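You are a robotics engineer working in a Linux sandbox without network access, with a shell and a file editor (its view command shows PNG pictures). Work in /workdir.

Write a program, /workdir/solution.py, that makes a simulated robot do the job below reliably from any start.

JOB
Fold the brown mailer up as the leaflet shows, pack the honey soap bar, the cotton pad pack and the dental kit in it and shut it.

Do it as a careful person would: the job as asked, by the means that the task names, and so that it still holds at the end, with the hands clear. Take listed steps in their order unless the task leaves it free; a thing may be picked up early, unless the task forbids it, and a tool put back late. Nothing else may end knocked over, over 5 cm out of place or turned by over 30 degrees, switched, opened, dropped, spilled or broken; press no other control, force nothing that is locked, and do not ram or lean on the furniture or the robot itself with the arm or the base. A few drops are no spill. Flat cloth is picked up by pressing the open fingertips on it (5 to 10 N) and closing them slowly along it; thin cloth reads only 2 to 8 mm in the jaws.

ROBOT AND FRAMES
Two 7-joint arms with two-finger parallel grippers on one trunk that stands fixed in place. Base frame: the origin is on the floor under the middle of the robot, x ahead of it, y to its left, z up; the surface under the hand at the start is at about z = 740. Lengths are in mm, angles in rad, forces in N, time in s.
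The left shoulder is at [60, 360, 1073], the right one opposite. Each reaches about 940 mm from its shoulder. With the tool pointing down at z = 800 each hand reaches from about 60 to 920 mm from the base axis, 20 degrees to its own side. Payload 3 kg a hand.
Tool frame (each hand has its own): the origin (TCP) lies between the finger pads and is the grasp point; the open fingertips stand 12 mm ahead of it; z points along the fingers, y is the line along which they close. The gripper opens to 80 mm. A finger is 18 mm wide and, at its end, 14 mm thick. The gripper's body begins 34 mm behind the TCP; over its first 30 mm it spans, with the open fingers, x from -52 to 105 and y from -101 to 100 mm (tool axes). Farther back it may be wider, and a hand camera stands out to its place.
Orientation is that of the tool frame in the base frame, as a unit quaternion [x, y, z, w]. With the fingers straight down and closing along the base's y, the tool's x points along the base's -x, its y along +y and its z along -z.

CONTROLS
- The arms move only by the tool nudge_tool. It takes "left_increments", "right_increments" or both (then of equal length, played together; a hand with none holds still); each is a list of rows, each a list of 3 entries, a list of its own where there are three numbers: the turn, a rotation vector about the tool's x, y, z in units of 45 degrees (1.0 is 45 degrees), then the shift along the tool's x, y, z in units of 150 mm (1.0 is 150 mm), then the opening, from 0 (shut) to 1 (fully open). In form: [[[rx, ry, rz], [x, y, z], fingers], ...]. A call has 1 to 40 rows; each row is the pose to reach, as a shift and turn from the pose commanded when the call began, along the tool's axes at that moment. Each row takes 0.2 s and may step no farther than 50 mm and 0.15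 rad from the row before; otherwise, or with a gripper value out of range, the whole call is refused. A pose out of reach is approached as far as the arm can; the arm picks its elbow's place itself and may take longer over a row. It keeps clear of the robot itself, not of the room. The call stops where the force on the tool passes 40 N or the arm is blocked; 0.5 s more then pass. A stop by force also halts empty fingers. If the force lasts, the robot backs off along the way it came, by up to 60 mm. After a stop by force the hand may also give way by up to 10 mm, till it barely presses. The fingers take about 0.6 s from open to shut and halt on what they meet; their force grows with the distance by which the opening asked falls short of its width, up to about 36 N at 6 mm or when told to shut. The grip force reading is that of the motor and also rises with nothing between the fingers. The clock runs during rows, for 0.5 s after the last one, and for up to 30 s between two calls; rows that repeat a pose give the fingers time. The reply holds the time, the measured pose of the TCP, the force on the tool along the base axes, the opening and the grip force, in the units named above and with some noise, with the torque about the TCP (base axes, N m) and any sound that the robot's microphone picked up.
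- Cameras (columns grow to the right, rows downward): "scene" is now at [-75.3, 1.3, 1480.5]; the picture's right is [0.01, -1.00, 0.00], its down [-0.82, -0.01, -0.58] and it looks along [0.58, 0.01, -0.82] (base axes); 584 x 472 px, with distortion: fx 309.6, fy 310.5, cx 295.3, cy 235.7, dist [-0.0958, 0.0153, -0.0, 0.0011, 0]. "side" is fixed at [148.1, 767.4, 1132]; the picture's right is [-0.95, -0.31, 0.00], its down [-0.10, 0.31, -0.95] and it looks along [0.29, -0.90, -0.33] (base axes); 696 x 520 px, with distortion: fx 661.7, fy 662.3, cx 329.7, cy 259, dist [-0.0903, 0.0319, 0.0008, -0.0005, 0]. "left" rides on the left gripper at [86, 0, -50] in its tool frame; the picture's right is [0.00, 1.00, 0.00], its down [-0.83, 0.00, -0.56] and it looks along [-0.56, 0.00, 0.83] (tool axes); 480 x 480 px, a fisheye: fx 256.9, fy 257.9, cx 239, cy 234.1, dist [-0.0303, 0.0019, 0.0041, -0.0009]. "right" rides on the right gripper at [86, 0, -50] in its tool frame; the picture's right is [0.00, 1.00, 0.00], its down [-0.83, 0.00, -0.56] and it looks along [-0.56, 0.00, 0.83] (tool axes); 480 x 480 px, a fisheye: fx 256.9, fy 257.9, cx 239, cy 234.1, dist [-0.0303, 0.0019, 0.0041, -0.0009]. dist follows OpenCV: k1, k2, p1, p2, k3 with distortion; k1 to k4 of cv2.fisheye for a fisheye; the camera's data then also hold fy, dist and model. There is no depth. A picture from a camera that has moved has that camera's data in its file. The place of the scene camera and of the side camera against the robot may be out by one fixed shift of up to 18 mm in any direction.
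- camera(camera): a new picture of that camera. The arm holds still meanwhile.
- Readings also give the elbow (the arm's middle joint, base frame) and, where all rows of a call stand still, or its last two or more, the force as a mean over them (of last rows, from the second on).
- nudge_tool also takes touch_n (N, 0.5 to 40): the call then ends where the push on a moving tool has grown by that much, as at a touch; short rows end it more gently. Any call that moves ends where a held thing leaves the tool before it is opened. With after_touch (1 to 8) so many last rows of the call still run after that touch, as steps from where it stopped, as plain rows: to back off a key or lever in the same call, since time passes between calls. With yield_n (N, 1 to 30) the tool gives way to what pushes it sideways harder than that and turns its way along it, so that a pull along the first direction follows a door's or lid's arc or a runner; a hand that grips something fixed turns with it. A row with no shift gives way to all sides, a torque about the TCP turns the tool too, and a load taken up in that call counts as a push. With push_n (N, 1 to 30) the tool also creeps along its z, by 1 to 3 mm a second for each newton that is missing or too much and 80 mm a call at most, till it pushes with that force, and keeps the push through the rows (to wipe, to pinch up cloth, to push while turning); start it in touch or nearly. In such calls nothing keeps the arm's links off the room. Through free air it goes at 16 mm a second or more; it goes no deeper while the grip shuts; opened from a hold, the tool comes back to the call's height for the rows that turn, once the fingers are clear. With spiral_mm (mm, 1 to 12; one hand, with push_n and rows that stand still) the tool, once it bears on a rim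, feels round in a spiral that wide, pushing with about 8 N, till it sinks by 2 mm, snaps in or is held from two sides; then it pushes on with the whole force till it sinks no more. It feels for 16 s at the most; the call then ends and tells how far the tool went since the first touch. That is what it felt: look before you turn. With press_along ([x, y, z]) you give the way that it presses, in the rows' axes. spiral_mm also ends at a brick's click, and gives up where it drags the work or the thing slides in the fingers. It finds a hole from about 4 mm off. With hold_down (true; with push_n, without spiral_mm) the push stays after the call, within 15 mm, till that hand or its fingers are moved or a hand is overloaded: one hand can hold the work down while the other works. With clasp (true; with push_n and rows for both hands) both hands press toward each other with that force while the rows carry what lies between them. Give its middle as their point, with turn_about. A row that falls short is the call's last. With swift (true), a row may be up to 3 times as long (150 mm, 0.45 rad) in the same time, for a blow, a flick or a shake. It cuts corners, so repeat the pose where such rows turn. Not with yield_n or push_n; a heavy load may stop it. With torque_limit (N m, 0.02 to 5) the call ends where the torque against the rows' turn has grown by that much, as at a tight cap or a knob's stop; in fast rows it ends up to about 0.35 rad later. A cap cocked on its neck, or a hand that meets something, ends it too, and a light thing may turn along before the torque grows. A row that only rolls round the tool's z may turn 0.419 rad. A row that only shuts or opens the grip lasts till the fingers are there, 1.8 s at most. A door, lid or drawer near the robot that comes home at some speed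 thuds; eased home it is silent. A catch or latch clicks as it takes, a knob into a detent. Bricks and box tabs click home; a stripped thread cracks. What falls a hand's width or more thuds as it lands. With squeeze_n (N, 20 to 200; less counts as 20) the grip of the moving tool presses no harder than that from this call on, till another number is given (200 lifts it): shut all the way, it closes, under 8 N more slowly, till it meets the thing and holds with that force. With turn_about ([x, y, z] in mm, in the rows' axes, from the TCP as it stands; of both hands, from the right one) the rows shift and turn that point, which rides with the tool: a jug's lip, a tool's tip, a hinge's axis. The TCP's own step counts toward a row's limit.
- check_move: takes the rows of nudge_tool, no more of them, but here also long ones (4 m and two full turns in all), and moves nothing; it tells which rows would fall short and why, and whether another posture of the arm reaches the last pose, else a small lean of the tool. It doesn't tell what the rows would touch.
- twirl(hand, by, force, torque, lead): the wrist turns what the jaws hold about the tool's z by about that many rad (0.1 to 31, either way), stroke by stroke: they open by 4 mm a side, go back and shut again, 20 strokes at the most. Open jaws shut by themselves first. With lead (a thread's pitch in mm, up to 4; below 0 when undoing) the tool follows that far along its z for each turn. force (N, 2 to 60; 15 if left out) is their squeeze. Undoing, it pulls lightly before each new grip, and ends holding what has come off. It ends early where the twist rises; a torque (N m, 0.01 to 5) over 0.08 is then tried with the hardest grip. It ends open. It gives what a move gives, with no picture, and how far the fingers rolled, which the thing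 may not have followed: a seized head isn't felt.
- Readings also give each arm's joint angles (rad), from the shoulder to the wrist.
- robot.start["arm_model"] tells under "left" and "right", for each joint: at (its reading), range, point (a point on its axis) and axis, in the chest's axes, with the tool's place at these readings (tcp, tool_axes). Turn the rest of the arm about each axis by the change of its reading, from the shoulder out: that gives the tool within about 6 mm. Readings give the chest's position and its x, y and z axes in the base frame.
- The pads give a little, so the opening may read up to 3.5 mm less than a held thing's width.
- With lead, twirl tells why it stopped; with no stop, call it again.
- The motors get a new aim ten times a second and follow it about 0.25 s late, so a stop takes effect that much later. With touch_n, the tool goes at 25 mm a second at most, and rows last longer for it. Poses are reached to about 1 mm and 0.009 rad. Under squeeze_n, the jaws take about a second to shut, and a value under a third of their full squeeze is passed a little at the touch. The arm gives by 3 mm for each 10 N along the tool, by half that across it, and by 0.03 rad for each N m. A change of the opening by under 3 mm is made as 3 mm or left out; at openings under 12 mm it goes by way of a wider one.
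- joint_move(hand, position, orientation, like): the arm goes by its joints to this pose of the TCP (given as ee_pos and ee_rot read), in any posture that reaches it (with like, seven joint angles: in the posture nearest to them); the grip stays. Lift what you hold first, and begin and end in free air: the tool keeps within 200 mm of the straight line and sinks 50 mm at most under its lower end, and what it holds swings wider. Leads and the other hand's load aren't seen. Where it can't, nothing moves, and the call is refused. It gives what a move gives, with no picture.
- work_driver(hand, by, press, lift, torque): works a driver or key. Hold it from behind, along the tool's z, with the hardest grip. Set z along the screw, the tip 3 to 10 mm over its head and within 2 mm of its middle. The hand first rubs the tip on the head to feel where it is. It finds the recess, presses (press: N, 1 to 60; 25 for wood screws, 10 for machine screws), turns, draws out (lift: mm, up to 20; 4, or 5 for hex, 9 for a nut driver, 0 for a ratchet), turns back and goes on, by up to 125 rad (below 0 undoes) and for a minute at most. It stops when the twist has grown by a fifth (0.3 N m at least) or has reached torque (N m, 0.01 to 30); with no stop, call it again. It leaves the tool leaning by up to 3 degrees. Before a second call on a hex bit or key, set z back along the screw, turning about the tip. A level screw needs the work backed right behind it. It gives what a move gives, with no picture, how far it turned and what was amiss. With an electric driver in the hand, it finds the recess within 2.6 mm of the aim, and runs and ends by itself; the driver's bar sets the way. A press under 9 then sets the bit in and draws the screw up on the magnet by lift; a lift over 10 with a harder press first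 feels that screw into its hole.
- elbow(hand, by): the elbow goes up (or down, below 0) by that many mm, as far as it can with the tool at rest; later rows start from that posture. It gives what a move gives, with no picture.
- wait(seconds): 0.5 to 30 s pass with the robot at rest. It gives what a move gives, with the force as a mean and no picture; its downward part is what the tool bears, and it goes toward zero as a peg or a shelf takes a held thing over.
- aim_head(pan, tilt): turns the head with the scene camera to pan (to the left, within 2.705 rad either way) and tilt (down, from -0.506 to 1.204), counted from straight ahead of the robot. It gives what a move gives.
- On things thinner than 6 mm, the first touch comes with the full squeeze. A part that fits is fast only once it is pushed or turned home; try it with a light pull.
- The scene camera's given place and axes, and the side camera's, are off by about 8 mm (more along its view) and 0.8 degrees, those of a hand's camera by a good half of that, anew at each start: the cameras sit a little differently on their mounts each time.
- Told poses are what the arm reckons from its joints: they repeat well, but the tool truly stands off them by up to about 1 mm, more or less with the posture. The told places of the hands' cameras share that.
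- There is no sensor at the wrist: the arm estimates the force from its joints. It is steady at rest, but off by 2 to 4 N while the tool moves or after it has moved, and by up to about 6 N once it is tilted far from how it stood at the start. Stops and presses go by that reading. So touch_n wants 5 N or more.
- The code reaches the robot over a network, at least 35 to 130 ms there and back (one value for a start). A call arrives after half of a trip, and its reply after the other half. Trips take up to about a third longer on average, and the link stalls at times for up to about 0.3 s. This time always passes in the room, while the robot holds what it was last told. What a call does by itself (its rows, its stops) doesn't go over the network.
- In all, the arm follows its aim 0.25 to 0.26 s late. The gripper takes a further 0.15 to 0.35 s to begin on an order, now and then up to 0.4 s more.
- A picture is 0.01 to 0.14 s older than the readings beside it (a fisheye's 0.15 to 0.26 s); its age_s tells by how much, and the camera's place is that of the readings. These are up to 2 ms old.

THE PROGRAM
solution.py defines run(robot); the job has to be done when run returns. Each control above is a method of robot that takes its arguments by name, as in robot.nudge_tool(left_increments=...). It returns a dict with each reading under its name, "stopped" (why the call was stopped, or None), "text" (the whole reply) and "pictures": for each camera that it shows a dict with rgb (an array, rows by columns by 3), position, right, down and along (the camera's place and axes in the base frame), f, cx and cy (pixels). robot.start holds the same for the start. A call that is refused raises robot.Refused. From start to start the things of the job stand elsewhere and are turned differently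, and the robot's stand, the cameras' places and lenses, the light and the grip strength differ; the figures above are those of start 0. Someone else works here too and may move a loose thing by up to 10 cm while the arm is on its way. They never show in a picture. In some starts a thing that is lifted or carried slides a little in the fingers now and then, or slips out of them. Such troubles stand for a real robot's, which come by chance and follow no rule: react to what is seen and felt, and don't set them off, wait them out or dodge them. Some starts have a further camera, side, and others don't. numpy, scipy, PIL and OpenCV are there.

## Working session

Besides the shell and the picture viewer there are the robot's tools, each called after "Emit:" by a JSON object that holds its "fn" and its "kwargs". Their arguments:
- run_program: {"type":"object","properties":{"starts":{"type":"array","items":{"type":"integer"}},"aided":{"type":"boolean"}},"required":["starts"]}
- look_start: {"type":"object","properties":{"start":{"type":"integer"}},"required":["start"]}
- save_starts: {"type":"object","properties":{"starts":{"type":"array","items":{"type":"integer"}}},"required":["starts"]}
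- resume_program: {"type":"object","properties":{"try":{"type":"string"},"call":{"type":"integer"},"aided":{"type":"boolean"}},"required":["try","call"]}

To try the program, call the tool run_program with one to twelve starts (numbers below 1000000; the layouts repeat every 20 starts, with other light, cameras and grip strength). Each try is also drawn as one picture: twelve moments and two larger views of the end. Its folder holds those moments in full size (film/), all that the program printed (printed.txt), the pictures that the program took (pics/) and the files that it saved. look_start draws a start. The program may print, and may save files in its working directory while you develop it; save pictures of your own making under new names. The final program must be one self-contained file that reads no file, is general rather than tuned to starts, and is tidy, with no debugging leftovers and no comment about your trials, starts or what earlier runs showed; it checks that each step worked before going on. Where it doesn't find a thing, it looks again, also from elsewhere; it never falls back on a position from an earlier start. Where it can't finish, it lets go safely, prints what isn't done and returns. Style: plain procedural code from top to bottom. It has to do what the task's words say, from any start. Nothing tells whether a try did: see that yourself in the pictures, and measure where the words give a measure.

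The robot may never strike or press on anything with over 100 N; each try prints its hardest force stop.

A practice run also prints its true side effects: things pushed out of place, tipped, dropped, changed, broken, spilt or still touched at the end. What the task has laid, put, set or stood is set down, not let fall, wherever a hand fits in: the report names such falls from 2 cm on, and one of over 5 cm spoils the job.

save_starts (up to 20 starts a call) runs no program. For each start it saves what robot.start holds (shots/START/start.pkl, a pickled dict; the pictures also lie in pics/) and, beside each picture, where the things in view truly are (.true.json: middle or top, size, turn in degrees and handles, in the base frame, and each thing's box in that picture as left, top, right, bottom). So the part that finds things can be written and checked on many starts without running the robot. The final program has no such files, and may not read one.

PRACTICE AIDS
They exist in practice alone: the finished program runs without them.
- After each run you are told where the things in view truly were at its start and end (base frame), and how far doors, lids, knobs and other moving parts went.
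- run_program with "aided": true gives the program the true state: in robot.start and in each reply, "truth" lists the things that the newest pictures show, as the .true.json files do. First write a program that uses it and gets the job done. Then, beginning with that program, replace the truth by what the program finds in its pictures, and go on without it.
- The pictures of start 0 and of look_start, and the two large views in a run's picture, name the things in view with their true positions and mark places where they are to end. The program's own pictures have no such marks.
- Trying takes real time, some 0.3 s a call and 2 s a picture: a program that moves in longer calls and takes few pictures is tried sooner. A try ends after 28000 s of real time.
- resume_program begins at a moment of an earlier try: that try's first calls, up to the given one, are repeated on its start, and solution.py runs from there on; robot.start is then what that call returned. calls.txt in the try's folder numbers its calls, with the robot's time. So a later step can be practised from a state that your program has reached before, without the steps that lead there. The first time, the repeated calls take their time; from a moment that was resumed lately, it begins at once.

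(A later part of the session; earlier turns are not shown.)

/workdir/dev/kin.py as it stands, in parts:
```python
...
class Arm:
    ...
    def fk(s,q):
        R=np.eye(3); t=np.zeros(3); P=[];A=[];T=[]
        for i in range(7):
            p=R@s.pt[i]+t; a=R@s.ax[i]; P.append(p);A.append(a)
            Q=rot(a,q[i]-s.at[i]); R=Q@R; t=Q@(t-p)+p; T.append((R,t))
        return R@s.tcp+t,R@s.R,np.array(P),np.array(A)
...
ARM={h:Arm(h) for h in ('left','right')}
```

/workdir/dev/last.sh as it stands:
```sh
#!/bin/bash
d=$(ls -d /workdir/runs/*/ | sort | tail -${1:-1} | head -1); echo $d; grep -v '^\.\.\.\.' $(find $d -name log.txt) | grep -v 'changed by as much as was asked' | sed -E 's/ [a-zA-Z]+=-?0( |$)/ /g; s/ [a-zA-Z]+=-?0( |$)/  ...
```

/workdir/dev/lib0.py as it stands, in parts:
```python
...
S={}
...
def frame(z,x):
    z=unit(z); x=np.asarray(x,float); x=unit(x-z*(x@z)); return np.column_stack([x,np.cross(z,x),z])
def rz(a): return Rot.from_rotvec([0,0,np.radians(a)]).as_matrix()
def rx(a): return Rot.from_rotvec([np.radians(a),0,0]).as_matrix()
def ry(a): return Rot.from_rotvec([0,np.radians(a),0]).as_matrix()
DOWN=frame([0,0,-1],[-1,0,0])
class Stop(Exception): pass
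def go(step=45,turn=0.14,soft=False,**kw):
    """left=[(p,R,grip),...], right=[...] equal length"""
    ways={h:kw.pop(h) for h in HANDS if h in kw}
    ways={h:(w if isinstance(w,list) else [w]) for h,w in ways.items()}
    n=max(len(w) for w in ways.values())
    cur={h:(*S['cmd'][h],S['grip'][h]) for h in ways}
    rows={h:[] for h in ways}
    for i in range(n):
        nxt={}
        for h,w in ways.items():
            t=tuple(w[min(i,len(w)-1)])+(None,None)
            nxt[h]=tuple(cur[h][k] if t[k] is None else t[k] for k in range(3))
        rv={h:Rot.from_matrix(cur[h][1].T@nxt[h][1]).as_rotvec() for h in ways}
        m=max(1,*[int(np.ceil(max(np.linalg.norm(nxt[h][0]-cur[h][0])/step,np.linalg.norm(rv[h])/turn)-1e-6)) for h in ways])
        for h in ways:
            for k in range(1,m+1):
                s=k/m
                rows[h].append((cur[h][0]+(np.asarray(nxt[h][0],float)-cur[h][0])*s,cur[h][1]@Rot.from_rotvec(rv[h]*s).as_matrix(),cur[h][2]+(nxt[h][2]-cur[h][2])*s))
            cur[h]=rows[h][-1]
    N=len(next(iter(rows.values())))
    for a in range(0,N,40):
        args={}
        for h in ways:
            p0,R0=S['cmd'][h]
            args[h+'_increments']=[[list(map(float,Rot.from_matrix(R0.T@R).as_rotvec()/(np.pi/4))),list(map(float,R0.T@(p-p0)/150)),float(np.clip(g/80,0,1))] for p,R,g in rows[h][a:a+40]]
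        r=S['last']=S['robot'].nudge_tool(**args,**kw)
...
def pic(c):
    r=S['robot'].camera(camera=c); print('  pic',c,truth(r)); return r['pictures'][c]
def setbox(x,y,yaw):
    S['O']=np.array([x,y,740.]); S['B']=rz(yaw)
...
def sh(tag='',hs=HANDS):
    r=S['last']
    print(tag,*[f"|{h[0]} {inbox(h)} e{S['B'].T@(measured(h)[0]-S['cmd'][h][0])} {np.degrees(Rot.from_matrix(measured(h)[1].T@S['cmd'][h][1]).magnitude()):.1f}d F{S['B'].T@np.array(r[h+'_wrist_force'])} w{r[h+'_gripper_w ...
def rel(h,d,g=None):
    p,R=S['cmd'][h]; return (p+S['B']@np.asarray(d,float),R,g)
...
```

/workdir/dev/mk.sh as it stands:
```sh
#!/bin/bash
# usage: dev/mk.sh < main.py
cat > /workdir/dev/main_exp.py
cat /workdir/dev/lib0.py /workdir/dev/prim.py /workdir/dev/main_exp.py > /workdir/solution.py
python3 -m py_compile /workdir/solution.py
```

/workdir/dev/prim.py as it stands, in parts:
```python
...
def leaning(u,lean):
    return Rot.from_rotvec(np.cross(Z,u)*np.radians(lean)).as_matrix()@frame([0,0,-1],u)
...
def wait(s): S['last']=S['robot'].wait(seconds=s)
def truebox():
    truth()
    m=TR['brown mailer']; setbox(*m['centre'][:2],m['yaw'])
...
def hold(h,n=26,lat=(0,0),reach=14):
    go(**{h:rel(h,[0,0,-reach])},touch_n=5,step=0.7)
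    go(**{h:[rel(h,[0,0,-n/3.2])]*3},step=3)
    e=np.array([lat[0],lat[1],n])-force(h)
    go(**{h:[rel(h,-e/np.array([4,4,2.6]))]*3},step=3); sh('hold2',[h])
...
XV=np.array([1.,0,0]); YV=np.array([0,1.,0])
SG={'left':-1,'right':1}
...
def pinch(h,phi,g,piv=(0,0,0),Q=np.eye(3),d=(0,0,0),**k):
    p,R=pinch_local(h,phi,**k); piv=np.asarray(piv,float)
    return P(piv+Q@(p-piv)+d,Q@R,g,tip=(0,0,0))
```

```bash
cd /workdir && ls runs/032_start18/film; python3 - <<'E'
import sys; sys.path.insert(0,'dev')
from kin import *
np.set_printoptions(precision=2,suppress=True,linewidth=200)
for h in ARM:
    a=ARM[h]; x,R,P,A=a.fk(a.at); print(h,x,R,P,A,a.lo,a.hi,a.at,sep='\n')
E
```

```text
00_0s.png
01_0s.png
02_0s.png
03_0s.png
04_0s.png
05_0s.png
06_4s.png
07_4s.png
08_4s.png
09_4s.png
10_4s.png
11_4s.png
left
[ 521.1  256.3 1082.1]
[[-1.  0.  0.]
 [ 0.  1. -0.]
 [-0. -0. -1.]]
[[  60.   360.  1073. ]
 [  60.   360.  1073. ]
 [ -12.8  367.6 1380.4]
 [  65.6  350.2 1399.4]
 [ 434.7  273.7 1289. ]
 [ 434.7  273.7 1289. ]
 [ 521.   256.3 1182.1]]
[[ 0.    0.   -1.  ]
 [ 0.1   0.99  0.  ]
 [ 0.23 -0.02 -0.97]
 [ 0.21  0.98  0.03]
 [-0.86  0.17  0.48]
 [ 0.2   0.98 -0.  ]
 [-0.    0.    1.  ]]
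[-2.86 -1.73 -2.86  0.1  -2.86 -0.58 -3.65]
[2.86 1.73 2.86 3.04 2.86 3.12 2.08]
[ 0.1  -0.23  0.11  2.3   0.03  1.07  0.2 ]
right
[ 598.8 -184.9 1019.6]
[[-1. -0.  0.]
 [-0.  1. -0.]
 [ 0. -0. -1.]]
[[  60.  -360.  1073. ]
 [  60.  -360.  1073. ]
 [  93.5 -352.3 1387.1]
 [ 171.5 -326.7 1378.2]
 [ 515.4 -212.7 1226.6]
 [ 515.4 -212.7 1226.6]
 [ 598.8 -184.8 1119.6]]
[[ 0.    0.    1.  ]
 [-0.22  0.97  0.  ]
 [ 0.11  0.02  0.99]
 [-0.31  0.95  0.01]
 [ 0.78  0.26 -0.57]
 [-0.32  0.95 -0.  ]
 [ 0.   -0.   -1.  ]]
[-2.86 -1.73 -2.86  0.1  -2.86 -0.58 -3.65]
[2.86 1.73 2.86 3.04 2.86 3.12 2.08]
[ 0.23  0.11  0.09  2.07 -0.01  0.96  0.32]
```

View /workdir/runs/032_start18/film.png

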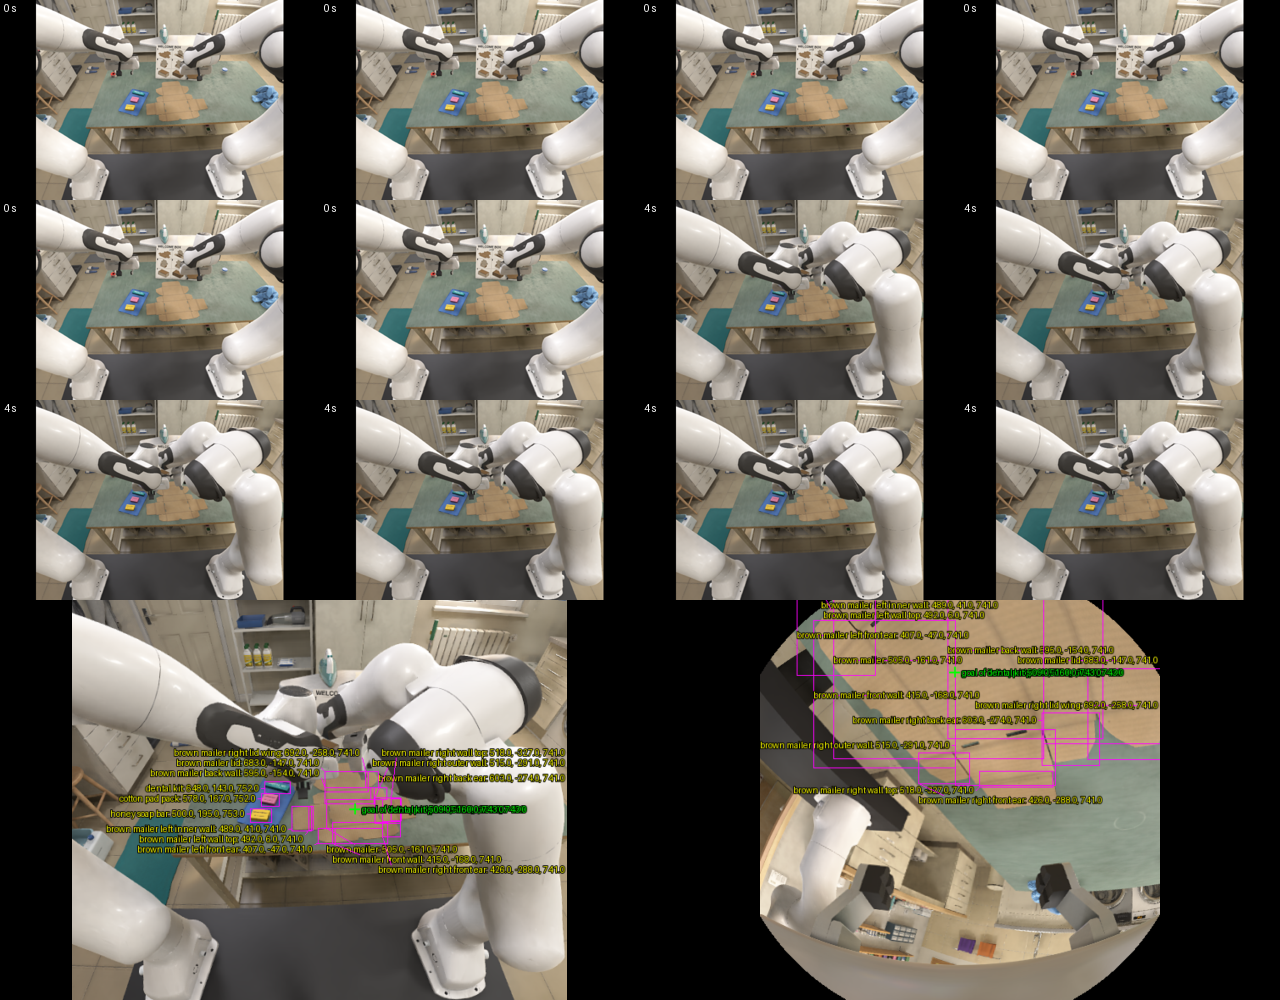

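```bash
cd /workdir && python3 - <<'E'
s=open('dev/lib0.py').read()
s=s.replace('''class Stop(Exception): pass
''','''class Stop(Exception): pass
FLAT=frame([0,0,-1],[1,0,0]); AZMID={'left':82.,'right':255.}
def split(h,R):
    ax=np.cross([0,0,-1.],R[:,2]); n=np.linalg.norm(ax); sw=ax/max(n,1e-9)*np.arctan2(n,-R[2,2])
    x=Rot.from_rotvec(-sw).apply(R[:,0]); m=AZMID[h]
    return np.r_[sw[:2],np.radians((np.degrees(np.arctan2(x[1],x[0]))-m+180)%360-180+m)]
def join(v): return Rot.from_rotvec([v[0],v[1],0]).as_matrix()@rz(np.degrees(v[2]))@FLAT
''')
s=s.replace("rv={h:Rot.from_matrix(cur[h][1].T@nxt[h][1]).as_rotvec() for h in ways}","v0={h:split(h,cur[h][1]) for h in ways}; rv={h:split(h,nxt[h][1])-v0[h] for h in ways}")
s=s.replace("np.linalg.norm(rv[h])/turn)","(np.linalg.norm(rv[h][:2])+abs(rv[h][2]))/turn)")
s=s.replace("cur[h][1]@Rot.from_rotvec(rv[h]*s).as_matrix()","join(v0[h]+rv[h]*s)")
open('dev/lib0.py','w').write(s)
E
grep -n "def go" -A48 dev/lib0.py | sed -n 20,32p; cp dev/main_exp.py /tmp/m.py; dev/mk.sh < /tmp/m.py
```

```text
46-    N=len(next(iter(rows.values())))
47-    for a in range(0,N,40):
48-        args={}
49-        for h in ways:
50-            p0,R0=S['cmd'][h]
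51-            args[h+'_increments']=[[list(map(float,Rot.from_matrix(R0.T@R).as_rotvec()/(np.pi/4))),list(map(float,R0.T@(p-p0)/150)),float(np.clip(g/80,0,1))] for p,R,g in rows[h][a:a+40]]
52-        r=S['last']=S['robot'].nudge_tool(**args,**kw)
53-        for h in ways:
54-            p,R,g=rows[h][min(a+40,N)-1]
55-            S['grip'][h]=g
56-            short=np.linalg.norm(measured(h)[0]-p)>12 or Rot.from_matrix(measured(h)[1].T@R).magnitude()>0.08
57-            if short and not r['stopped']: print('SHORT',h,measured(h)[0]-p,Rot.from_matrix(measured(h)[1].T@R).magnitude(),r[h+'_joint angles'])
58-            S['cmd'][h]=measured(h) if (short or r['stopped'] or 'push_n' in kw or 'yield_n' in kw) else (p,R)
```

Emit:
{"fn": "run_program", "kwargs": {"starts": [18], "aided": true}}

```text
start 18: the program ran to its end; ended at 99 s after 45 calls; force stops 0; side effects: welcome box front is still touched; picture: runs/033_start18/film.png
truly, at the start (base frame, mm): brown mailer middle [505.0, -161.0, 741.0], turned -86.0 degrees; honey soap bar middle [500.0, 195.0, 753.0], turned -99.0 degrees; brown mailer inside top [509.0, -160.0, 743.0], turned -86.0 degrees; cotton pad pack middle [578.0, 167.0, 752.0], turned -106.0 degrees; dental kit middle [648.0, 143.0, 752.0], turned -112.0 degrees; brown mailer right back ear middle [603.0, -274.0, 741.0], turned to 0.0 degrees (shut 90.0, open 0.0); brown mailer right outer wall middle [515.0, -291.0, 741.0], turned to -0.0 degrees (shut 90.0, open 0.0); brown mailer right wall top middle [518.0, -327.0, 741.0], turned to 0.0 degrees (shut 90.0, open 0.0); brown mailer back wall middle [595.0, -154.0, 741.0], turned to -0.0 degrees (shut 90.0, open 0.0); brown mailer right inner wall middle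 [520.0, -362.0, 741.0], turned to 0.0 degrees (shut 90.0, open 0.0); brown mailer right lid wing middle [692.0, -258.0, 741.0], turned to 0.0 degrees (shut 90.0, open 0.0); brown mailer right front ear middle [426.0, -288.0, 741.0], turned to -0.0 degrees (shut 90.0, open 0.0); welcome goods tray middle [571.0, 170.0, 744.0], turned -109.0 degrees; brown mailer lid middle [683.0, -147.0, 741.0], turned to -0.0 degrees (shut 90.0, open 0.0); brown mailer front wall middle [415.0, -168.0, 741.0], turned to 0.0 degrees (shut 90.0, open 0.0); brown mailer left back ear middle [584.0, -34.0, 741.0], turned to 0.0 degrees (shut 90.0, open 0.0)
truly, at the end (base frame, mm): brown mailer middle [507.0, -159.0, 742.0], turned -86.0 degrees; honey soap bar middle [500.0, 195.0, 753.0], turned -99.0 degrees; brown mailer inside top [511.0, -159.0, 743.0], turned -86.0 degrees; cotton pad pack middle [578.0, 167.0, 752.0], turned -106.0 degrees; dental kit middle [648.0, 143.0, 752.0], turned -112.0 degrees; brown mailer right front ear middle [458.0, -284.0, 773.0], turned to -0.0 degrees (shut 90.0, open 0.0); brown mailer front wall middle [449.0, -164.0, 774.0], turned to 89.4 degrees (shut 90.0, open 0.0); brown mailer right outer wall middle [516.0, -290.0, 742.0], turned to 0.4 degrees (shut 90.0, open 0.0); brown mailer right wall top middle [518.0, -326.0, 742.0], turned to -0.0 degrees (shut 90.0, open 0.0); brown mailer right inner wall middle [521.0, -361.0, 742.0], turned to -0.0 degrees (shut 90.0, open 0.0); brown mailer right back ear middle [602.0, -274.0, 753.0], turned to 0.3 degrees (shut 90.0, open 0.0); brown mailer back wall middle [595.0, -153.0, 753.0], turned to 20.7 degrees (shut 90.0, open 0.0); brown mailer left front ear middle [441.0, -43.0, 773.0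], turned to -0.0 degrees (shut 90.0, open 0.0); brown mailer left lid wing middle [669.0, -37.0, 785.0], turned to 0.2 degrees (shut 90.0, open 0.0); brown mailer left back ear middle [585.0, -33.0, 753.0], turned to 0.0 degrees (shut 90.0, open 0.0); brown mailer left outer wall middle [497.0, -29.0, 742.0], turned to 0.4 degrees (shut 90.0, open 0.0)
truly, parts that move: brown mailer right back ear turns from 90 (shut) to 0 (open) degrees: 0 at the start, 0 to 0.3 on the way, 0.3 at the end; brown mailer right outer wall turns from 90 (shut) to 0 (open) degrees: -0 at the start, -0 to 0.6 on the way, 0.4 at the end; brown mailer right wall top turns from 90 (shut) to 0 (open) degrees: 0 at the start, 0 to 0 on the way, -0 at the end; brown mailer back wall turns from 90 (shut) to 0 (open) degrees: -0 at the start, -0 to 57 on the way, 20.7 at the end; brown mailer right inner wall turns from 90 (shut) to 0 (open) degrees: 0 at the start, 0 to 0 on the way, -0 at the end; brown mailer right lid wing turns from 90 (shut) to 0 (open) degrees: 0 at the start, 0 to 0 on the way, 0 at the end; brown mailer right front ear turns from 90 (shut) to 0 (open) degrees: -0 at the start, -0 to -0 on the way, -0 at the end; brown mailer lid turns from 90 (shut) to 0 (open) degrees: -0 at the start, -0 to 1.7 on the way, 1.2 at the end
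```

```bash
cd /workdir; dev/last.sh | cut -c1-260
```

```text
/workdir/runs/033_start18/
hold2 |r [0.3 26.8 7.2] e[-0.7 1.8 6.9] 0.3d F[1.2 -1.8 17.3] w71 lo=0 M[505, -161, 741] y-86 t0
pre |l [2.4 -130.6 2. ] e[0.4 -3.6 1.3] 0.2d F[2.9 -4.5 -0.5] w0 lo=0 M[505, -161, 741] y-86 t0
lift |l [2.4 -128.8 13.1] e[0.4 -3. -0.5] 0.5d F[3.5 -2.2 -2.3] w0 F=9 lt=-0 M[506, -160, 742] y-86 t0
pry |l [2.3 -104.9 52.3] e[0.3 -3.9 1.1] 0.5d F[1.5 -3.5 0.8] w0 F=50 lo=1 ro=1 M[507, -160, 741] y-86 t0
over |l [1.2 -30.6 44. ] e[1.2 -0.6 4.5] 0.2d F[2.2 0.9 3.5] w0 |r [0. 28.6 6.9] e[-1. 3.5 6.6] 0.5d F[0.9 2.5 15.8] w71 F=128 lt=-0 M[507, -160, 741] y-86 t0
rest |l [-150.3 -130.8 170.7] e[-0.4 -0.8 0.7] 0.5d F[3.2 1.2 -3. ] w0 F=69 lt=-0 M[507, -160, 741] y-86 t0
around |r [66. -70.2 33.1] e[0.1 -0.7 -1. ] 0.2d F[-0. -1.7 1.5] w50 F=69 ro=0 M[506, -161, 741] y-86 t0
pinched |r [66.2 -69.9 33.6] e[0.3 -0.5 -0.5] 0.2d F[-0.1 -1.1 0.3] w3 F=70 ro=0 M[505, -161, 742] y-86 t0
90 |r [65.6 -57.4 35.6] e[-0.3 0. -0.6] 0.3d F[0.7 -1.9 0.5] w3 F=89 ro=0 M[507, -160, 742] y-86 t0
 pic scene F=89 ro=0 M[507, -160, 742] y-86 t0
in |l [-48.4 101.7 14.3] e[1.6 -0.3 2.3] 0.3d F[1. 3. -0.7] w0 |r [65.9 -57.5 35.9] e[0.1 -0. -0.3] 0.4d F[0.5 -1. 0.8] w3 F=89 rt=-0 M[506, -161, 742] y-86 t0
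hold2 |l [-48.3 102.1 4.4] e[1.2 0.4 8.2] 0.4d F[-3.4 -0.9 15.5] w0 F=89 rt=-0 M[507, -161, 742] y-86 t0
flip10 |l [-48.2 102.1 4.4] e[1.3 0.4 8.2] 0.4d F[-3.2 -0.6 15.2] w0 |r [65.8 -55.8 55.6] e[-0.1 -0.2 -0.3] 0.5d F[1.5 0.3 -2. ] w3 F=79 B=10 ri=-0 M[508, -161, 752] y-86 t10
flip20 |l [-48.1 102.2 4.8] e[1.3 0.5 8.6] 0.4d F[-3.5 -0.9 15.9] w0 |r [66. -51.1 73.8] e[0.1 -0.6 -1.2] 0.3d F[0.6 -0.8 -3. ] w3 F=71 B=18 L=1 lw=0 M[510, -161, 761] y-86 t19
flip30 |l [-48.1 102.3 5. ] e[1.3 0.6 8.8] 0.4d F[-3.3 -0.7 16.7] w0 |r [66.1 -42.6 92.8] e[0.2 -0.6 -0.1] 0.3d F[0.9 -1.3 -3.5] w3 F=61 B=27 L=2 lw=0 M[514, -161, 771] y-86 t29
flip45 |l [-48. 102.4 4.9] e[1.4 0.7 8.7] 0.4d F[-2.5 0.1 16. ] w0 |r [66.4 -24.5 116.2] e[0.6 -0.8 -0.2] 0.2d F[2.1 -1.5 -3.4] w3 F=47 B=42 L=1 lw=0 M[523, -160, 783] y-86 t44
flip60 |l [-48. 102.5 4.8] e[1.4 0.8 8.6] 0.4d F[-2.8 -0. 15.8] w0 |r [66.9 -1.6 134.2] e[1. -1.6 -0.1] 0.1d F[3.4 -1.8 -3.8] w3 F=33 B=57 L=1 lw=0 M[534, -160, 791] y-86 t58
 pic scene F=33 B=57 L=1 lw=0 M[534, -160, 791] y-86 t58
flip70 |r [66.3 17.7 143.6] e[0.4 -0.4 0.8] 0.2d F[1.7 -2.7 0. ] w3 F=48 B=33 rt=-0 M[565, -157, 810] y-86 t43
flip80 |r [66.2 36.5 148.7] e[0.3 -1. 0.7] 0.1d F[0.6 -3.8 0.5] w3 F=47 B=32 rt=-0 M[584, -155, 815] y-86 t43
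flip90 |r [66.5 56.9 150.2] e[0.6 -0.6 0.5] 0.2d F[1.1 -2. 0.8] w3 F=47 B=31 rt=-0 M[604, -154, 817] y-86 t43
flip100 |r [66.1 82.3 148.8] e[0.1 -1.2 1.3] 0.5d F[0.4 -0.9 1.2] w3 F=57 B=32 rt=-0 M[624, -152, 816] y-86 t43
flip110 |r [66.5 108.1 142.2] e[0.6 -0.7 1.5] 0.6d F[-1.1 -0.9 1. ] w3 F=66 B=34 rt=-0 M[643, -151, 810] y-86 t44
flip120 |r [66. 132.1 131.4] e[0.1 -0.3 1.8] 0.3d F[1.6 -0.2 -0.3] w3 F=75 B=37 rt=-0 M[661, -149, 801] y-86 t45
flip130 |r [65.6 153.4 116.5] e[-0.3 -0.4 1.9] 0.3d F[1.8 0.6 -1.4] w3 F=85 B=39 rt=-0 M[678, -148, 790] y-86 t45
 pic scene F=85 B=39 rt=-0 M[678, -148, 790] y-86 t45
back100 |r [66.1 83.1 148.1] e[0.2 -0.4 0.6] 0.5d F[1.9 0.9 -0.7] w3 F=61 B=27 rt=-0 M[628, -151, 819] y-86 t39
back70 |r [66.1 17.9 142.4] e[0.2 -0.3 -0.4] 0.3d F[0.9 -0.9 -0.4] w3 F=54 B=25 rt=-0 M[570, -156, 815] y-86 t36
back40 |r [65.7 -31. 109. ] e[-0.2 -0.4 -0.1] 0.3d F[1.7 0.5 0.5] w3 F=60 B=25 rt=-0 M[525, -159, 786] y-86 t30
back10 |r [65.8 -56. 55.4] e[-0.1 -0.4 -0.5] 0.4d F[1.1 -1.1 1.7] w3 F=80 B=21 ri=-0 M[507, -160, 752] y-86 t10
back0 |r [65.5 -56.9 35.5] e[-0.4 0.5 -0.7] 0.4d F[0.6 -0.1 2.8] w3 F=90 B=21 ri=-0 M[507, -160, 742] y-86 t0
 pic scene F=89 B=21 ri=-0 M[507, -159, 742] y-86 t0
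```

```bash
cd /workdir && nproc; cat runs/033_start18/calls.txt | tr '\n' ';' | sed 's/nudge_tool/n/g'; ls runs/033_start18/pics; cat dev/mont.py
```

```text
2
1 6.9 s n;2 7.9 s n;3 10.5 s n;4 11.9 s n;5 13.1 s n;6 13.8 s n;7 15.0 s n;8 17.4 s n;9 19.8 s n;10 23.9 s n;11 25.5 s n;12 30.7 s n;13 32.2 s wait;14 35.4 s n;15 40.3 s n;16 42.2 s n;17 44.3 s n;18 45.7 s n;19 45.8 s camera;20 53.2 s n;21 56.7 s n;22 58.3 s n;23 59.6 s n;24 60.8 s n;25 62.0 s n;26 63.2 s n;27 64.3 s n;28 65.5 s n;29 65.6 s camera;30 68.3 s n;31 69.3 s n;32 70.2 s n;33 71.2 s n;34 72.2 s n;35 73.2 s n;36 74.1 s n;37 75.1 s n;38 75.2 s camera;39 90.7 s wait;40 92.4 s n;41 94.0 s n;42 95.6 s n;43 97.2 s n;44 98.7 s n;45 98.8 s camera;000_left.json
000_left.png
000_right.json
000_right.png
000_scene.json
000_scene.png
000_side.json
000_side.png
026_scene.json
026_scene.png
039_scene.json
039_scene.png
049_scene.json
049_scene.png
058_scene.json
058_scene.png
import sys,glob
from PIL import Image, ImageDraw
def mont(files,out,cols=3,crop=None,scale=1):
    ims=[Image.open(f).convert('RGB') for f in files]
    if crop: ims=[i.crop(crop) for i in ims]
    ims=[i.resize((int(i.width*scale),int(i.height*scale)),Image.LANCZOS) for i in ims]
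    w=max(i.width for i in ims);h=max(i.height for i in ims)
    W=Image.new('RGB',(w*cols,h*((len(ims)+cols-1)//cols)))
    for k,i in enumerate(ims):
        ImageDraw.Draw(i).text((3,3),files[k].split('/')[-1],fill=(255,0,0)); W.paste(i,(k%cols*w,k//cols*h))
    W.save(out)
if __name__=='__main__':
    mont(sys.argv[3:],sys.argv[1],int(sys.argv[2]))
```

```bash
cd /workdir && cat > dev/model.py <<'E'
import numpy as np, cv2
from scipy.spatial.transform import Rotation as Rot
def rot(a,d): return Rot.from_rotvec(np.asarray(a,float)*np.radians(d)).as_matrix()
def rect(x0,x1,y0,y1): return [(x0,y0),(x1,y0),(x1,y1),(x0,y1)]
PAN={'M':(None,None,None,rect(-98,98,-57.5,57.5)),
 'F':('M',(0,-57.5),(0,-1),rect(-95,95,-122.5,-57.5)),'B':('M',(0,57.5),(0,1),rect(-95,95,57.5,122.4)),
 'L':('B',(0,122.4),(0,1),rect(-87,87,122.4,234)),'T':('L',(0,234),(0,1),[(-81,234),(81,234),(81,275),(75,287),(63,292.5),(-63,292.5),(-75,287),(-81,275)])}
for s,n in ((-1,'l'),(1,'r')):
    m=lambda P,t=1:[(s*x,t*y) for x,y in P]
    ear=[(95,60),(148,60),(148,103),(123,120),(95,121)]
    PAN[n+'fe']=('F',(s*95,0),(s,0),m(ear,-1)); PAN[n+'be']=('B',(s*95,0),(s,0),m(ear))
    PAN[n+'o']=('M',(s*98.3,0),(s,0),m(rect(98.3,163.3,-58,58))); PAN[n+'t']=(n+'o',(s*163.3,0),(s,0),m(rect(163.3,170.1,-56,56)))
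    PAN[n+'i']=(n+'t',(s*170.1,0),(s,0),m([(170.1,-54),(232,-51),(232,51),(170.1,54)]))
    PAN[n+'w']=('L',(s*87,0),(s,0),m([(87,125),(106,131),(123,141),(135,156),(141,173),(141,207),(87,227)]))
def frames(A):
    T={'M':(np.eye(3),np.zeros(3))}
    for k,(par,hp,u,_) in PAN.items():
        if par is None: continue
        Q=rot(np.cross([u[0],u[1],0],[0,0,1]),A.get(k,0)); h=np.array([hp[0],hp[1],1.5]); R,t=T[par]
        T[k]=(R@Q,R@(h-Q@h)+t)
    return T
def fill(P,d=3):
    P=np.array(P,np.float32); o=[]
    for a,b in zip(P,np.roll(P,-1,0)):
        n=int(np.linalg.norm(b-a)/1.5)+1; o+=[a+(b-a)*i/n for i in range(n)]
    for x in np.arange(P[:,0].min(),P[:,0].max(),d):
        for y in np.arange(P[:,1].min(),P[:,1].max(),d):
            if cv2.pointPolygonTest(P,(float(x),float(y)),False)>0: o.append((x,y))
    o=np.array(o); return np.c_[o,np.full(len(o),1.5)]
PTS={k:fill(v[3]) for k,v in PAN.items()}
def points(A):
    return {k:PTS[k]@R.T+t for k,(R,t) in frames(A).items()}
def sbox(p,lo,hi):
    d=np.maximum(lo-p,p-hi); return np.linalg.norm(np.maximum(d,0),axis=1)+np.minimum(d.max(1),0)
def handsdf(p,g):
    o={}; z=p[:,2]; n=len(p); c=lambda *a:np.column_stack([np.broadcast_to(v,n) for v in a])
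    t=np.interp(z,[-34,-5,12],[27,15,13]); w=np.interp(z,[-34,12],[10.5,9])
    o['f+']=sbox(p,c(-w,g/2,-34),c(w,g/2+t,12)); o['f-']=sbox(p,c(-w,-g/2-t,-34),c(w,-g/2,12))
    b=np.interp(z,[-80,-34],[32,20]); o['body']=sbox(p,c(-b,-101,-100),c(b,101,-34))
    o['bbox']=sbox(p,c(-52,-16,-88),c(-20,16,-50)); o['cam']=np.minimum(sbox(p,c(75,-12,-88),c(105,12,-50)),sbox(p,c(0,-12,-100),c(90,12,-80)))
    o['wrist']=np.maximum(np.hypot(p[:,0],p[:,1])-48,np.maximum(z+100,-300-z))
    return o
TABLE=np.array([(x,y,0.) for x in range(-450,451,6) for y in range(-350,400,6)])
def clear(A,p,R,g,lim=8):
    """p,R: TCP in the box frame"""
    out=[]; Q=points(A); Q['table']=TABLE
    for k,q in Q.items():
        for part,d in handsdf((q-p)@R,g).items():
            m=d.min()-(0 if k=='table' else 1.5)
            if m<lim: out.append(f'{part}/{k} {m:.0f}')
    return ', '.join(out)
def touch(A,key,p,R,g,lo=0,hi=180):
    """least angle of one panel at which it is clear of the hand, searched down from hi"""
    for a in np.arange(hi,lo-1,-2):
        Rr,t=frames({**A,key:a})[key]
        if min(d.min() for d in handsdf((PTS[key]@Rr.T+t-p)@R,g).values())<1.5: return a+2
    return None
E
cat >> dev/prim.py <<'E'
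def tool(h,yaw,lean,roll=0):
    """camera outward at yaw 0, toward the front at yaw 90; lean toward the camera; roll lifts the inner/back finger"""
    s=SG[h]; u=np.array([s*np.cos(np.radians(yaw)),-np.sin(np.radians(yaw)),0])
    return leaning(u,lean)@rx(s*roll)
E
cat > /tmp/t1.py <<'E'
import sys; sys.path.insert(0,'/workdir/dev')
exec(open('/workdir/dev/lib0.py').read()); exec(open('/workdir/dev/prim.py').read())
import model as M
setbox(0,0,0); S['O']=np.zeros(3)
h='left'; s=-1
print(tool(h,0,0),tool(h,90,0))
A=dict(F=90,B=76)
# pad pull: rear finger
for (X,Y,z,psi,lean) in ((136,90,70,0,25),(136,90,35,0,25),(136,70,35,0,25),(136,90,70,20,25),(136,90,35,20,25),(130,55,35,20,25),(120,40,35,30,25),(108,35,35,40,25),(98,32,35,45,25),(90,32,35,50,20)):
    p,R,g=P([s*X,Y,z],tool(h,psi,lean),80,tip=(0,-s*40,12))
    e=M.touch(A,'lbe',p,R,80,0,int(psi*1.6+50))
    print(X,Y,z,psi,'ear',e,M.clear({**A,'lbe':e or 0},p,R,80,12))
E
python3 /tmp/t1.py
```

```text
[[-1.  0.  0.]
 [ 0.  1.  0.]
 [ 0.  0. -1.]] [[-0. -1.  0.]
 [-1.  0.  0.]
 [ 0.  0. -1.]]
136 90 70 0 ear None f+/lw 4, body/lw -5
136 90 35 0 ear None body/lw 0, wrist/lw 10
136 70 35 0 ear 4 f+/lbe 1, body/lw 0
136 90 70 20 ear None f+/lw 2, body/lw -5
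136 90 35 20 ear 84 body/lfe 3, f-/lbe -2, body/lw -1, bbox/lw 9, wrist/lw 12
130 55 35 20 ear 28 f-/lfe 5, body/lfe 5, f+/lbe 1, body/lw 5
120 40 35 30 ear 54 f-/F -5, body/F 4, f-/lfe 0, body/lfe 2, f+/lbe 0, body/lw 10
108 35 35 40 ear 80 f-/F -4, body/F 0, body/lfe 10, cam/lfe 11, f+/lbe 1, body/lw 11
98 32 35 45 ear 98 f-/F -3, body/F 0, cam/lfe 4, f+/lbe 0, body/lw 11
90 32 35 50 ear 114 f-/F 4, body/F 3, cam/lfe 3, f+/lbe 1, body/lw 7
```

```bash
cd /workdir && cat > /tmp/hd.py <<'E'
import sys; sys.path.insert(0,'/workdir/dev')
exec(open('/workdir/dev/lib0.py').read()); exec(open('/workdir/dev/prim.py').read())
import model as M
setbox(0,0,0); S['O']=np.zeros(3)
E
cat /tmp/hd.py - > /tmp/t1.py <<'E'
h='left'; s=-1
A=dict(F=90,B=76)
for (X,Y,z,lean,hi) in ((137,60,70,40,0),(137,84,66,40,0),(137,90,66,40,0),(137,84,40,40,0),(137,90,40,40,0),(137,88,40,45,0),(135,60,40,40,60),(135,45,40,30,80),(125,38,38,22,100),(110,35,35,15,120),(90,35,32,12,150),(75,38,30,10,170),(62,40,30,10,176),(62,46,30,10,176)):
    p,R,g=P([s*X,Y,z],tool(h,90,lean),80,tip=(0,-s*47,12))
    e=M.touch(A,'lbe',p,R,80,0,hi) if hi else 0
    print(X,Y,z,lean,'ear',e,M.clear({**A,'lbe':e or 0},p,R,80,12))
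A['lbe']=85
for (X,Y,z,lean,hi) in ((132,-80,30,0,0),(132,-45,30,0,60),(125,-30,30,0,90),(105,-28,30,0,120),(75,-30,30,0,170),(62,-32,30,0,176),(62,-36,30,0,176)):
    p,R,g=P([s*X,Y,z],tool(h,90,lean),80,tip=(0,-s*47,12))
    e=M.touch(A,'lfe',p,R,80,0,hi) if hi else 0
    print(X,Y,z,lean,'ear',e,M.clear({**A,'lfe':e or 0},p,R,80,12))
E
python3 /tmp/t1.py
```

```text
137 60 70 40 ear 0 cam/F -12, f-/B 11, f-/L 7, cam/lfe -9
137 84 66 40 ear 0 cam/F 2, f-/B -1, f-/L -8, bbox/L 8, cam/lfe 3, f+/lbe 4, f+/lw 1, bbox/lw 8
137 90 66 40 ear 0 cam/F 6, f-/B 3, f-/L -10, body/L 8, bbox/L 2, cam/lfe 7, f+/lbe 8, f+/lw -2, body/lw 8, bbox/lw 2
137 84 40 40 ear 0 cam/F -4, f-/B -9, f-/L -4, body/L 8, bbox/L 2, cam/lfe -4, f+/lbe -9, body/lw 8, bbox/lw 2
137 90 40 40 ear 0 cam/F 1, f-/B -10, f-/L -9, body/L 2, bbox/L -3, cam/lfe 1, f+/lbe -6, f+/lw 9, body/lw 2, bbox/lw -3
137 88 40 45 ear 0 cam/M 7, cam/F -1, f-/B -10, f-/L -5, body/L 7, bbox/L 5, cam/lfe -1, f+/lbe -8, cam/lo 7, body/lw 7, bbox/lw 5, cam/table 10
135 60 40 40 ear 52 cam/F -13, f-/B 0, cam/lfe -7, f+/lbe 1, body/lbe 12
135 45 40 30 ear 54 cam/F -6, cam/lfe -6, f+/lbe 0
125 38 38 22 ear 68 cam/F -2, cam/lfe 4, f+/lbe 2
110 35 35 15 ear 84 cam/F 6, f+/lbe 1
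90 35 32 12 ear 122 cam/F 8, bbox/L 8, f+/lbe 0
75 38 30 10 ear 150 cam/F 8, bbox/L 2, f+/lbe 0
62 40 30 10 ear 160 cam/F 8, bbox/L 0, f+/lbe 0
62 46 30 10 ear 168 cam/F 7, f+/B 8, f-/B 8, bbox/L -4, f+/lbe 0
132 -80 30 0 ear 0 f-/F 11, body/F 8, f+/lfe 11, body/lfe 10
132 -45 30 0 ear 40 f-/F 1, body/F 8, f+/lfe 1, body/lfe 10
125 -30 30 0 ear 62 body/F 11, f+/lfe 1, body/lfe 10
105 -28 30 0 ear 88 body/F 12, f+/lfe 0, body/lfe 10
75 -30 30 0 ear 150 body/F 11, f+/lfe 0, body/lfe 10
62 -32 30 0 ear 162 body/F 9, f+/lfe 1, body/lfe 10
62 -36 30 0 ear 166 f+/F 10, f-/F 10, body/F 8, f+/lfe 0, body/lfe 10
```

```bash
cd /workdir && sed -i 's/tip=(0,-s\*47,12)/tip=(0,s*47,12)/' /tmp/t1.py && python3 /tmp/t1.py
```

```text
137 60 70 40 ear 0 
137 84 66 40 ear 0 f-/lbe 4, f-/lw -1
137 90 66 40 ear 0 body/L 8, f-/lbe 8, f-/lw -4, body/lw 8
137 84 40 40 ear 0 body/L 8, f-/lbe -9, f-/lw 9, body/lw 8
137 90 40 40 ear 0 body/L 2, f-/lbe -7, f-/lw 4, body/lw 2
137 88 40 45 ear 0 body/L 7, f-/lbe -9, cam/lo 10, cam/lt 7, cam/li 7, f-/lw 9, body/lw 7, cam/table 10
135 60 40 40 ear 62 f-/lbe 1, body/lbe 8
135 45 40 30 ear 60 f-/lbe 1
125 38 38 22 ear 72 f-/lbe 1
110 35 35 15 ear 90 f-/lbe 0
90 35 32 12 ear 122 cam/lfe 10, f-/lbe 1, bbox/lw 8
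75 38 30 10 ear 150 cam/lfe 10, f-/lbe 1, bbox/lw 2
62 40 30 10 ear 160 cam/F 8, bbox/L 5, cam/lfe 9, f-/lbe 0, bbox/lw 0
62 46 30 10 ear 168 cam/F 7, f-/B 8, bbox/L 4, cam/lfe 8, f-/lbe 0, bbox/lw -4
132 -80 30 0 ear 0 body/F 8, f-/lfe 11, body/lfe 10
132 -45 30 0 ear 48 body/F 8, f-/lfe 1, body/lfe 10
125 -30 30 0 ear 66 body/F 11, f-/lfe 0, body/lfe 10
105 -28 30 0 ear 110 body/F 12, f-/lfe 0, body/lfe 10
75 -30 30 0 ear 154 body/F 11, f-/lfe 0, body/lfe 10
62 -32 30 0 ear 162 body/F 9, f-/lfe 0, body/lfe 10
62 -36 30 0 ear 168 f-/F 10, body/F 8, f-/lfe 1, body/lfe 10
```

```bash
cd /workdir && cat /tmp/hd.py - > /tmp/t1.py <<'E'
h='left'; s=-1
A=dict(F=90,B=76,lfe=85)
for g,L in ((80,((175,85,36,0,35,0),(138,85,36,0,35,0),(138,85,36,20,35,0),(138,85,36,30,35,0),(138,68,36,0,35,30),(136,50,38,0,35,60),(128,40,40,10,35,80),(118,35,42,20,33,100),(108,35,44,30,30,110),(100,35,44,35,30,120),(92,35,44,40,30,130))),):
  for (X,Y,z,psi,lean,hi) in L:
    p,R,g=P([s*X,Y,z],tool(h,psi,lean),g,tip=(0,-s*g/2,12))
    e=M.touch(A,'lbe',p,R,g,0,hi) if hi else 0
    print(X,Y,z,psi,lean,'ear',e,M.clear({**A,'lbe':e or 0},p,R,g,15))
E
python3 /tmp/t1.py
```

```text
175 85 36 0 35 ear 0 
138 85 36 0 35 ear 0 f+/lbe 13
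138 85 36 20 35 ear 0 f-/lfe 2, f+/lbe 11, body/lw 14
138 85 36 30 35 ear 0 body/F 3, f-/lfe 1, body/lfe 2, f+/lbe 8, body/lw 13
138 68 36 0 35 ear 6 f+/lbe 1
136 50 38 0 35 ear 30 f+/lbe 0, body/lw 13
128 40 40 10 35 ear 48 f-/F 11, f-/lfe 8, f+/lbe 0, body/lw 11
118 35 42 20 33 ear 66 f-/F -5, f-/lfe -9, f+/lbe 1, body/lw 8
108 35 44 30 30 ear 80 f-/F -6, body/F 8, f-/lfe 5, body/lfe 9, f+/lbe 0, body/lw 5
100 35 44 35 30 ear 96 f-/F -4, body/F 6, body/lfe 8, f+/lbe 0, body/lw 3
92 35 44 40 30 ear 112 f-/F -2, body/F 6, body/lfe 10, f+/lbe 1, body/lw 2
```

```bash
cd /workdir && cat >> dev/prim.py <<'E'
OTHER={'left':'right','right':'left'}
def inner(h,X,Y,z,lean=0,g=80,roll=0,off=7):
    """tip of the inner finger at X on the hand's own side; fingers close along X"""
    s=SG[h]; return P([s*X,Y,z],tool(h,90,lean,roll),g,tip=(0,s*(g/2+off),12))
def rear(h,X,Y,z,psi=0,lean=35,g=80):
    s=SG[h]; return P([s*X,Y,z],tool(h,psi,lean),g,tip=(0,-s*g/2,12))
def ears(h,dbg=True):
    H=[h]
    go(**{h:[inner(h,150,-90,130),inner(h,134,-85,32)]})
    for k in ((134,-45),(125,-30),(105,-28),(75,-30),(62,-33)):
        go(**{h:inner(h,*k,32)},step=10)
        if dbg: sh(f'fe{k}',H)
    wait(8)
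    go(**{h:[inner(h,90,-28,32),inner(h,135,-28,32),inner(h,170,0,110)]},step=20); sh('rest',H)
    go(**{h:[rear(h,185,88,110),rear(h,180,88,38),rear(h,138,88,38)]}); sh('behind',H)
    for k in ((138,60,38),(134,45,38),(126,34,40),(120,30,42)):
        go(**{h:rear(h,*k,psi=0)},step=8)
        if dbg: sh(f'be{k}',H)
    wait(4)
    go(**{h:[rear(h,138,60,38),rear(h,138,80,38),rear(h,185,80,45),rear(h,200,60,90)]},step=20); sh('rest',H)
    go(**{h:[inner(h,175,48,80,15),inner(h,165,50,34,15)]})
    for k in ((135,48,34,15),(120,38,34,15),(100,34,34,15),(75,38,34,15),(62,42,34,15)):
        go(**{h:inner(h,*k)},step=10)
        if dbg: sh(f'be{k}',H)
    wait(8)
    go(**{h:[inner(h,90,34,34,15),inner(h,135,34,34,15),inner(h,170,10,110,10)]},step=20); sh('rest',H)
E
dev/mk.sh <<'E'
def main(robot):
    setbox(507,-160,-86); L=['left']; R=['right']; S['grip']['right']=0
    RH=ry(10)@leaning(YV,10)
    go(left=[P([-150,0,170],leaning(-XV,0),0),P([-110,110,130],RH,0),P([-50,110,40],RH,0),P([-50,110,12],RH,0)])
    hold('left',20)
    def flip(t,c=0): return pinch('right',max(90,t)-t,0,piv=(0,57.5,1.5),Q=rx(-t),d=(0,0,-c))
    go(right=[flip(a) for a in range(3,61,3)]); sh('60',R)
    go(right=[flip(a,(a-60)/30*4) for a in range(63,91,3)]); sh('90')
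    go(left=[rel('left',[0,5,12]),rel('left',[-20,15,40]),P([-250,130,120],RH)]); sh('left',R)
    for t,c in ((100,4),(110,2),(120,0),(130,0)):
        go(right=[flip(a,c) for a in np.linspace(t-10,t,3)[1:]]); sh(f'flip{t}',R)
    pic('side'); wait(15)
    for t in (100,70,40,10,0):
        go(right=[flip(a) for a in np.linspace(t+(30 if t else 10),t,6)[1:]]); sh(f'back{t}',R)
    go(right=[pinch('right',90,0,d=(0,0,-4))]*3); sh('down',R)
    go(left=[P([-250,0,200],tool('left',0,0),80)]); truebox(); pic('side')
    ears('left'); pic('side'); pic('scene')
E
```

```text
(no output)
```

Emit:
{"fn": "resume_program", "kwargs": {"try": "033_start18", "call": 19, "aided": true}}

```text
start 18: the program ran to its end; ended at 127 s after 32 calls; force stops 0; side effects: welcome box front is still touched; welcome box left back ear is still touched; picture: runs/034_start18/film.png
truly, at the start (base frame, mm): brown mailer middle [505.0, -161.0, 741.0], turned -86.0 degrees; honey soap bar middle [500.0, 195.0, 753.0], turned -99.0 degrees; brown mailer inside top [509.0, -160.0, 743.0], turned -86.0 degrees; cotton pad pack middle [578.0, 167.0, 752.0], turned -106.0 degrees; dental kit middle [648.0, 143.0, 752.0], turned -112.0 degrees; brown mailer right back ear middle [603.0, -274.0, 741.0], turned to 0.0 degrees (shut 90.0, open 0.0); brown mailer right outer wall middle [515.0, -291.0, 741.0], turned to -0.0 degrees (shut 90.0, open 0.0); brown mailer right wall top middle [518.0, -327.0, 741.0], turned to 0.0 degrees (shut 90.0, open 0.0); brown mailer back wall middle [595.0, -154.0, 741.0], turned to -0.0 degrees (shut 90.0, open 0.0); brown mailer right inner wall middle [520.0, -362.0, 741.0], turned to 0.0 degrees (shut 90.0, open 0.0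); brown mailer right lid wing middle [692.0, -258.0, 741.0], turned to 0.0 degrees (shut 90.0, open 0.0); brown mailer right front ear middle [426.0, -288.0, 741.0], turned to -0.0 degrees (shut 90.0, open 0.0); welcome goods tray middle [571.0, 170.0, 744.0], turned -109.0 degrees; brown mailer lid middle [683.0, -147.0, 741.0], turned to -0.0 degrees (shut 90.0, open 0.0); brown mailer front wall middle [415.0, -168.0, 741.0], turned to 0.0 degrees (shut 90.0, open 0.0); brown mailer left back ear middle [584.0, -34.0, 741.0], turned to 0.0 degrees (shut 90.0, open 0.0)
truly, at the end (base frame, mm): brown mailer middle [503.0, -160.0, 742.0], turned -84.0 degrees; honey soap bar middle [500.0, 195.0, 753.0], turned -99.0 degrees; brown mailer inside top [507.0, -160.0, 743.0], turned -84.0 degrees; cotton pad pack middle [578.0, 167.0, 752.0], turned -106.0 degrees; dental kit middle [648.0, 143.0, 752.0], turned -112.0 degrees; brown mailer right front ear middle [459.0, -286.0, 773.0], turned to -0.0 degrees (shut 90.0, open 0.0); brown mailer left back ear middle [560.0, -34.0, 771.0], turned to 10.4 degrees (shut 90.0, open 0.0); brown mailer left outer wall middle [490.0, -30.0, 742.0], turned to 0.1 degrees (shut 90.0, open 0.0); brown mailer left wall top middle [487.0, 6.0, 742.0], turned to 1.0 degrees (shut 90.0, open 0.0); brown mailer front wall middle [447.0, -166.0, 774.0], turned to 91.1 degrees (shut 90.0, open 0.0); brown mailer left front ear middle [463.0, -72.0, 772.0], turned to 96.9 degrees (shut 90.0, open 0.0); brown mailer left inner wall middle [483.0, 41.0, 743.0], turned to 1.0 degrees (shut 90.0, open 0.0); brown mailer right outer wall middle [516.0, -290.0, 742.0], turned to 0.0 degrees (shut 90.0, open 0.0); brown mailer left lid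 wing middle [608.0, -38.0, 848.0], turned to 0.8 degrees (shut 90.0, open 0.0); brown mailer right wall top middle [520.0, -326.0, 742.0], turned to 0.0 degrees (shut 90.0, open 0.0); brown mailer right back ear middle [587.0, -273.0, 769.0], turned to 0.3 degrees (shut 90.0, open 0.0)
truly, parts that move: brown mailer right back ear turns from 90 (shut) to 0 (open) degrees: 0 at the start, 0 to 0.3 on the way, 0.3 at the end; brown mailer right outer wall turns from 90 (shut) to 0 (open) degrees: -0 at the start, -8.6 to 0.6 on the way, 0 at the end; brown mailer right wall top turns from 90 (shut) to 0 (open) degrees: 0 at the start, 0 to 0 on the way, 0 at the end; brown mailer back wall turns from 90 (shut) to 0 (open) degrees: -0 at the start, -0 to 88.5 on the way, 42.3 at the end; brown mailer right inner wall turns from 90 (shut) to 0 (open) degrees: 0 at the start, 0 to 0 on the way, 0 at the end; brown mailer right lid wing turns from 90 (shut) to 0 (open) degrees: 0 at the start, 0 to 0.2 on the way, 0.2 at the end; brown mailer right front ear turns from 90 (shut) to 0 (open) degrees: -0 at the start, -0 to -0 on the way, -0 at the end; brown mailer lid turns from 90 (shut) to 0 (open) degrees: -0 at the start, -0 to 4.1 on the way, 0.8 at the end
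```

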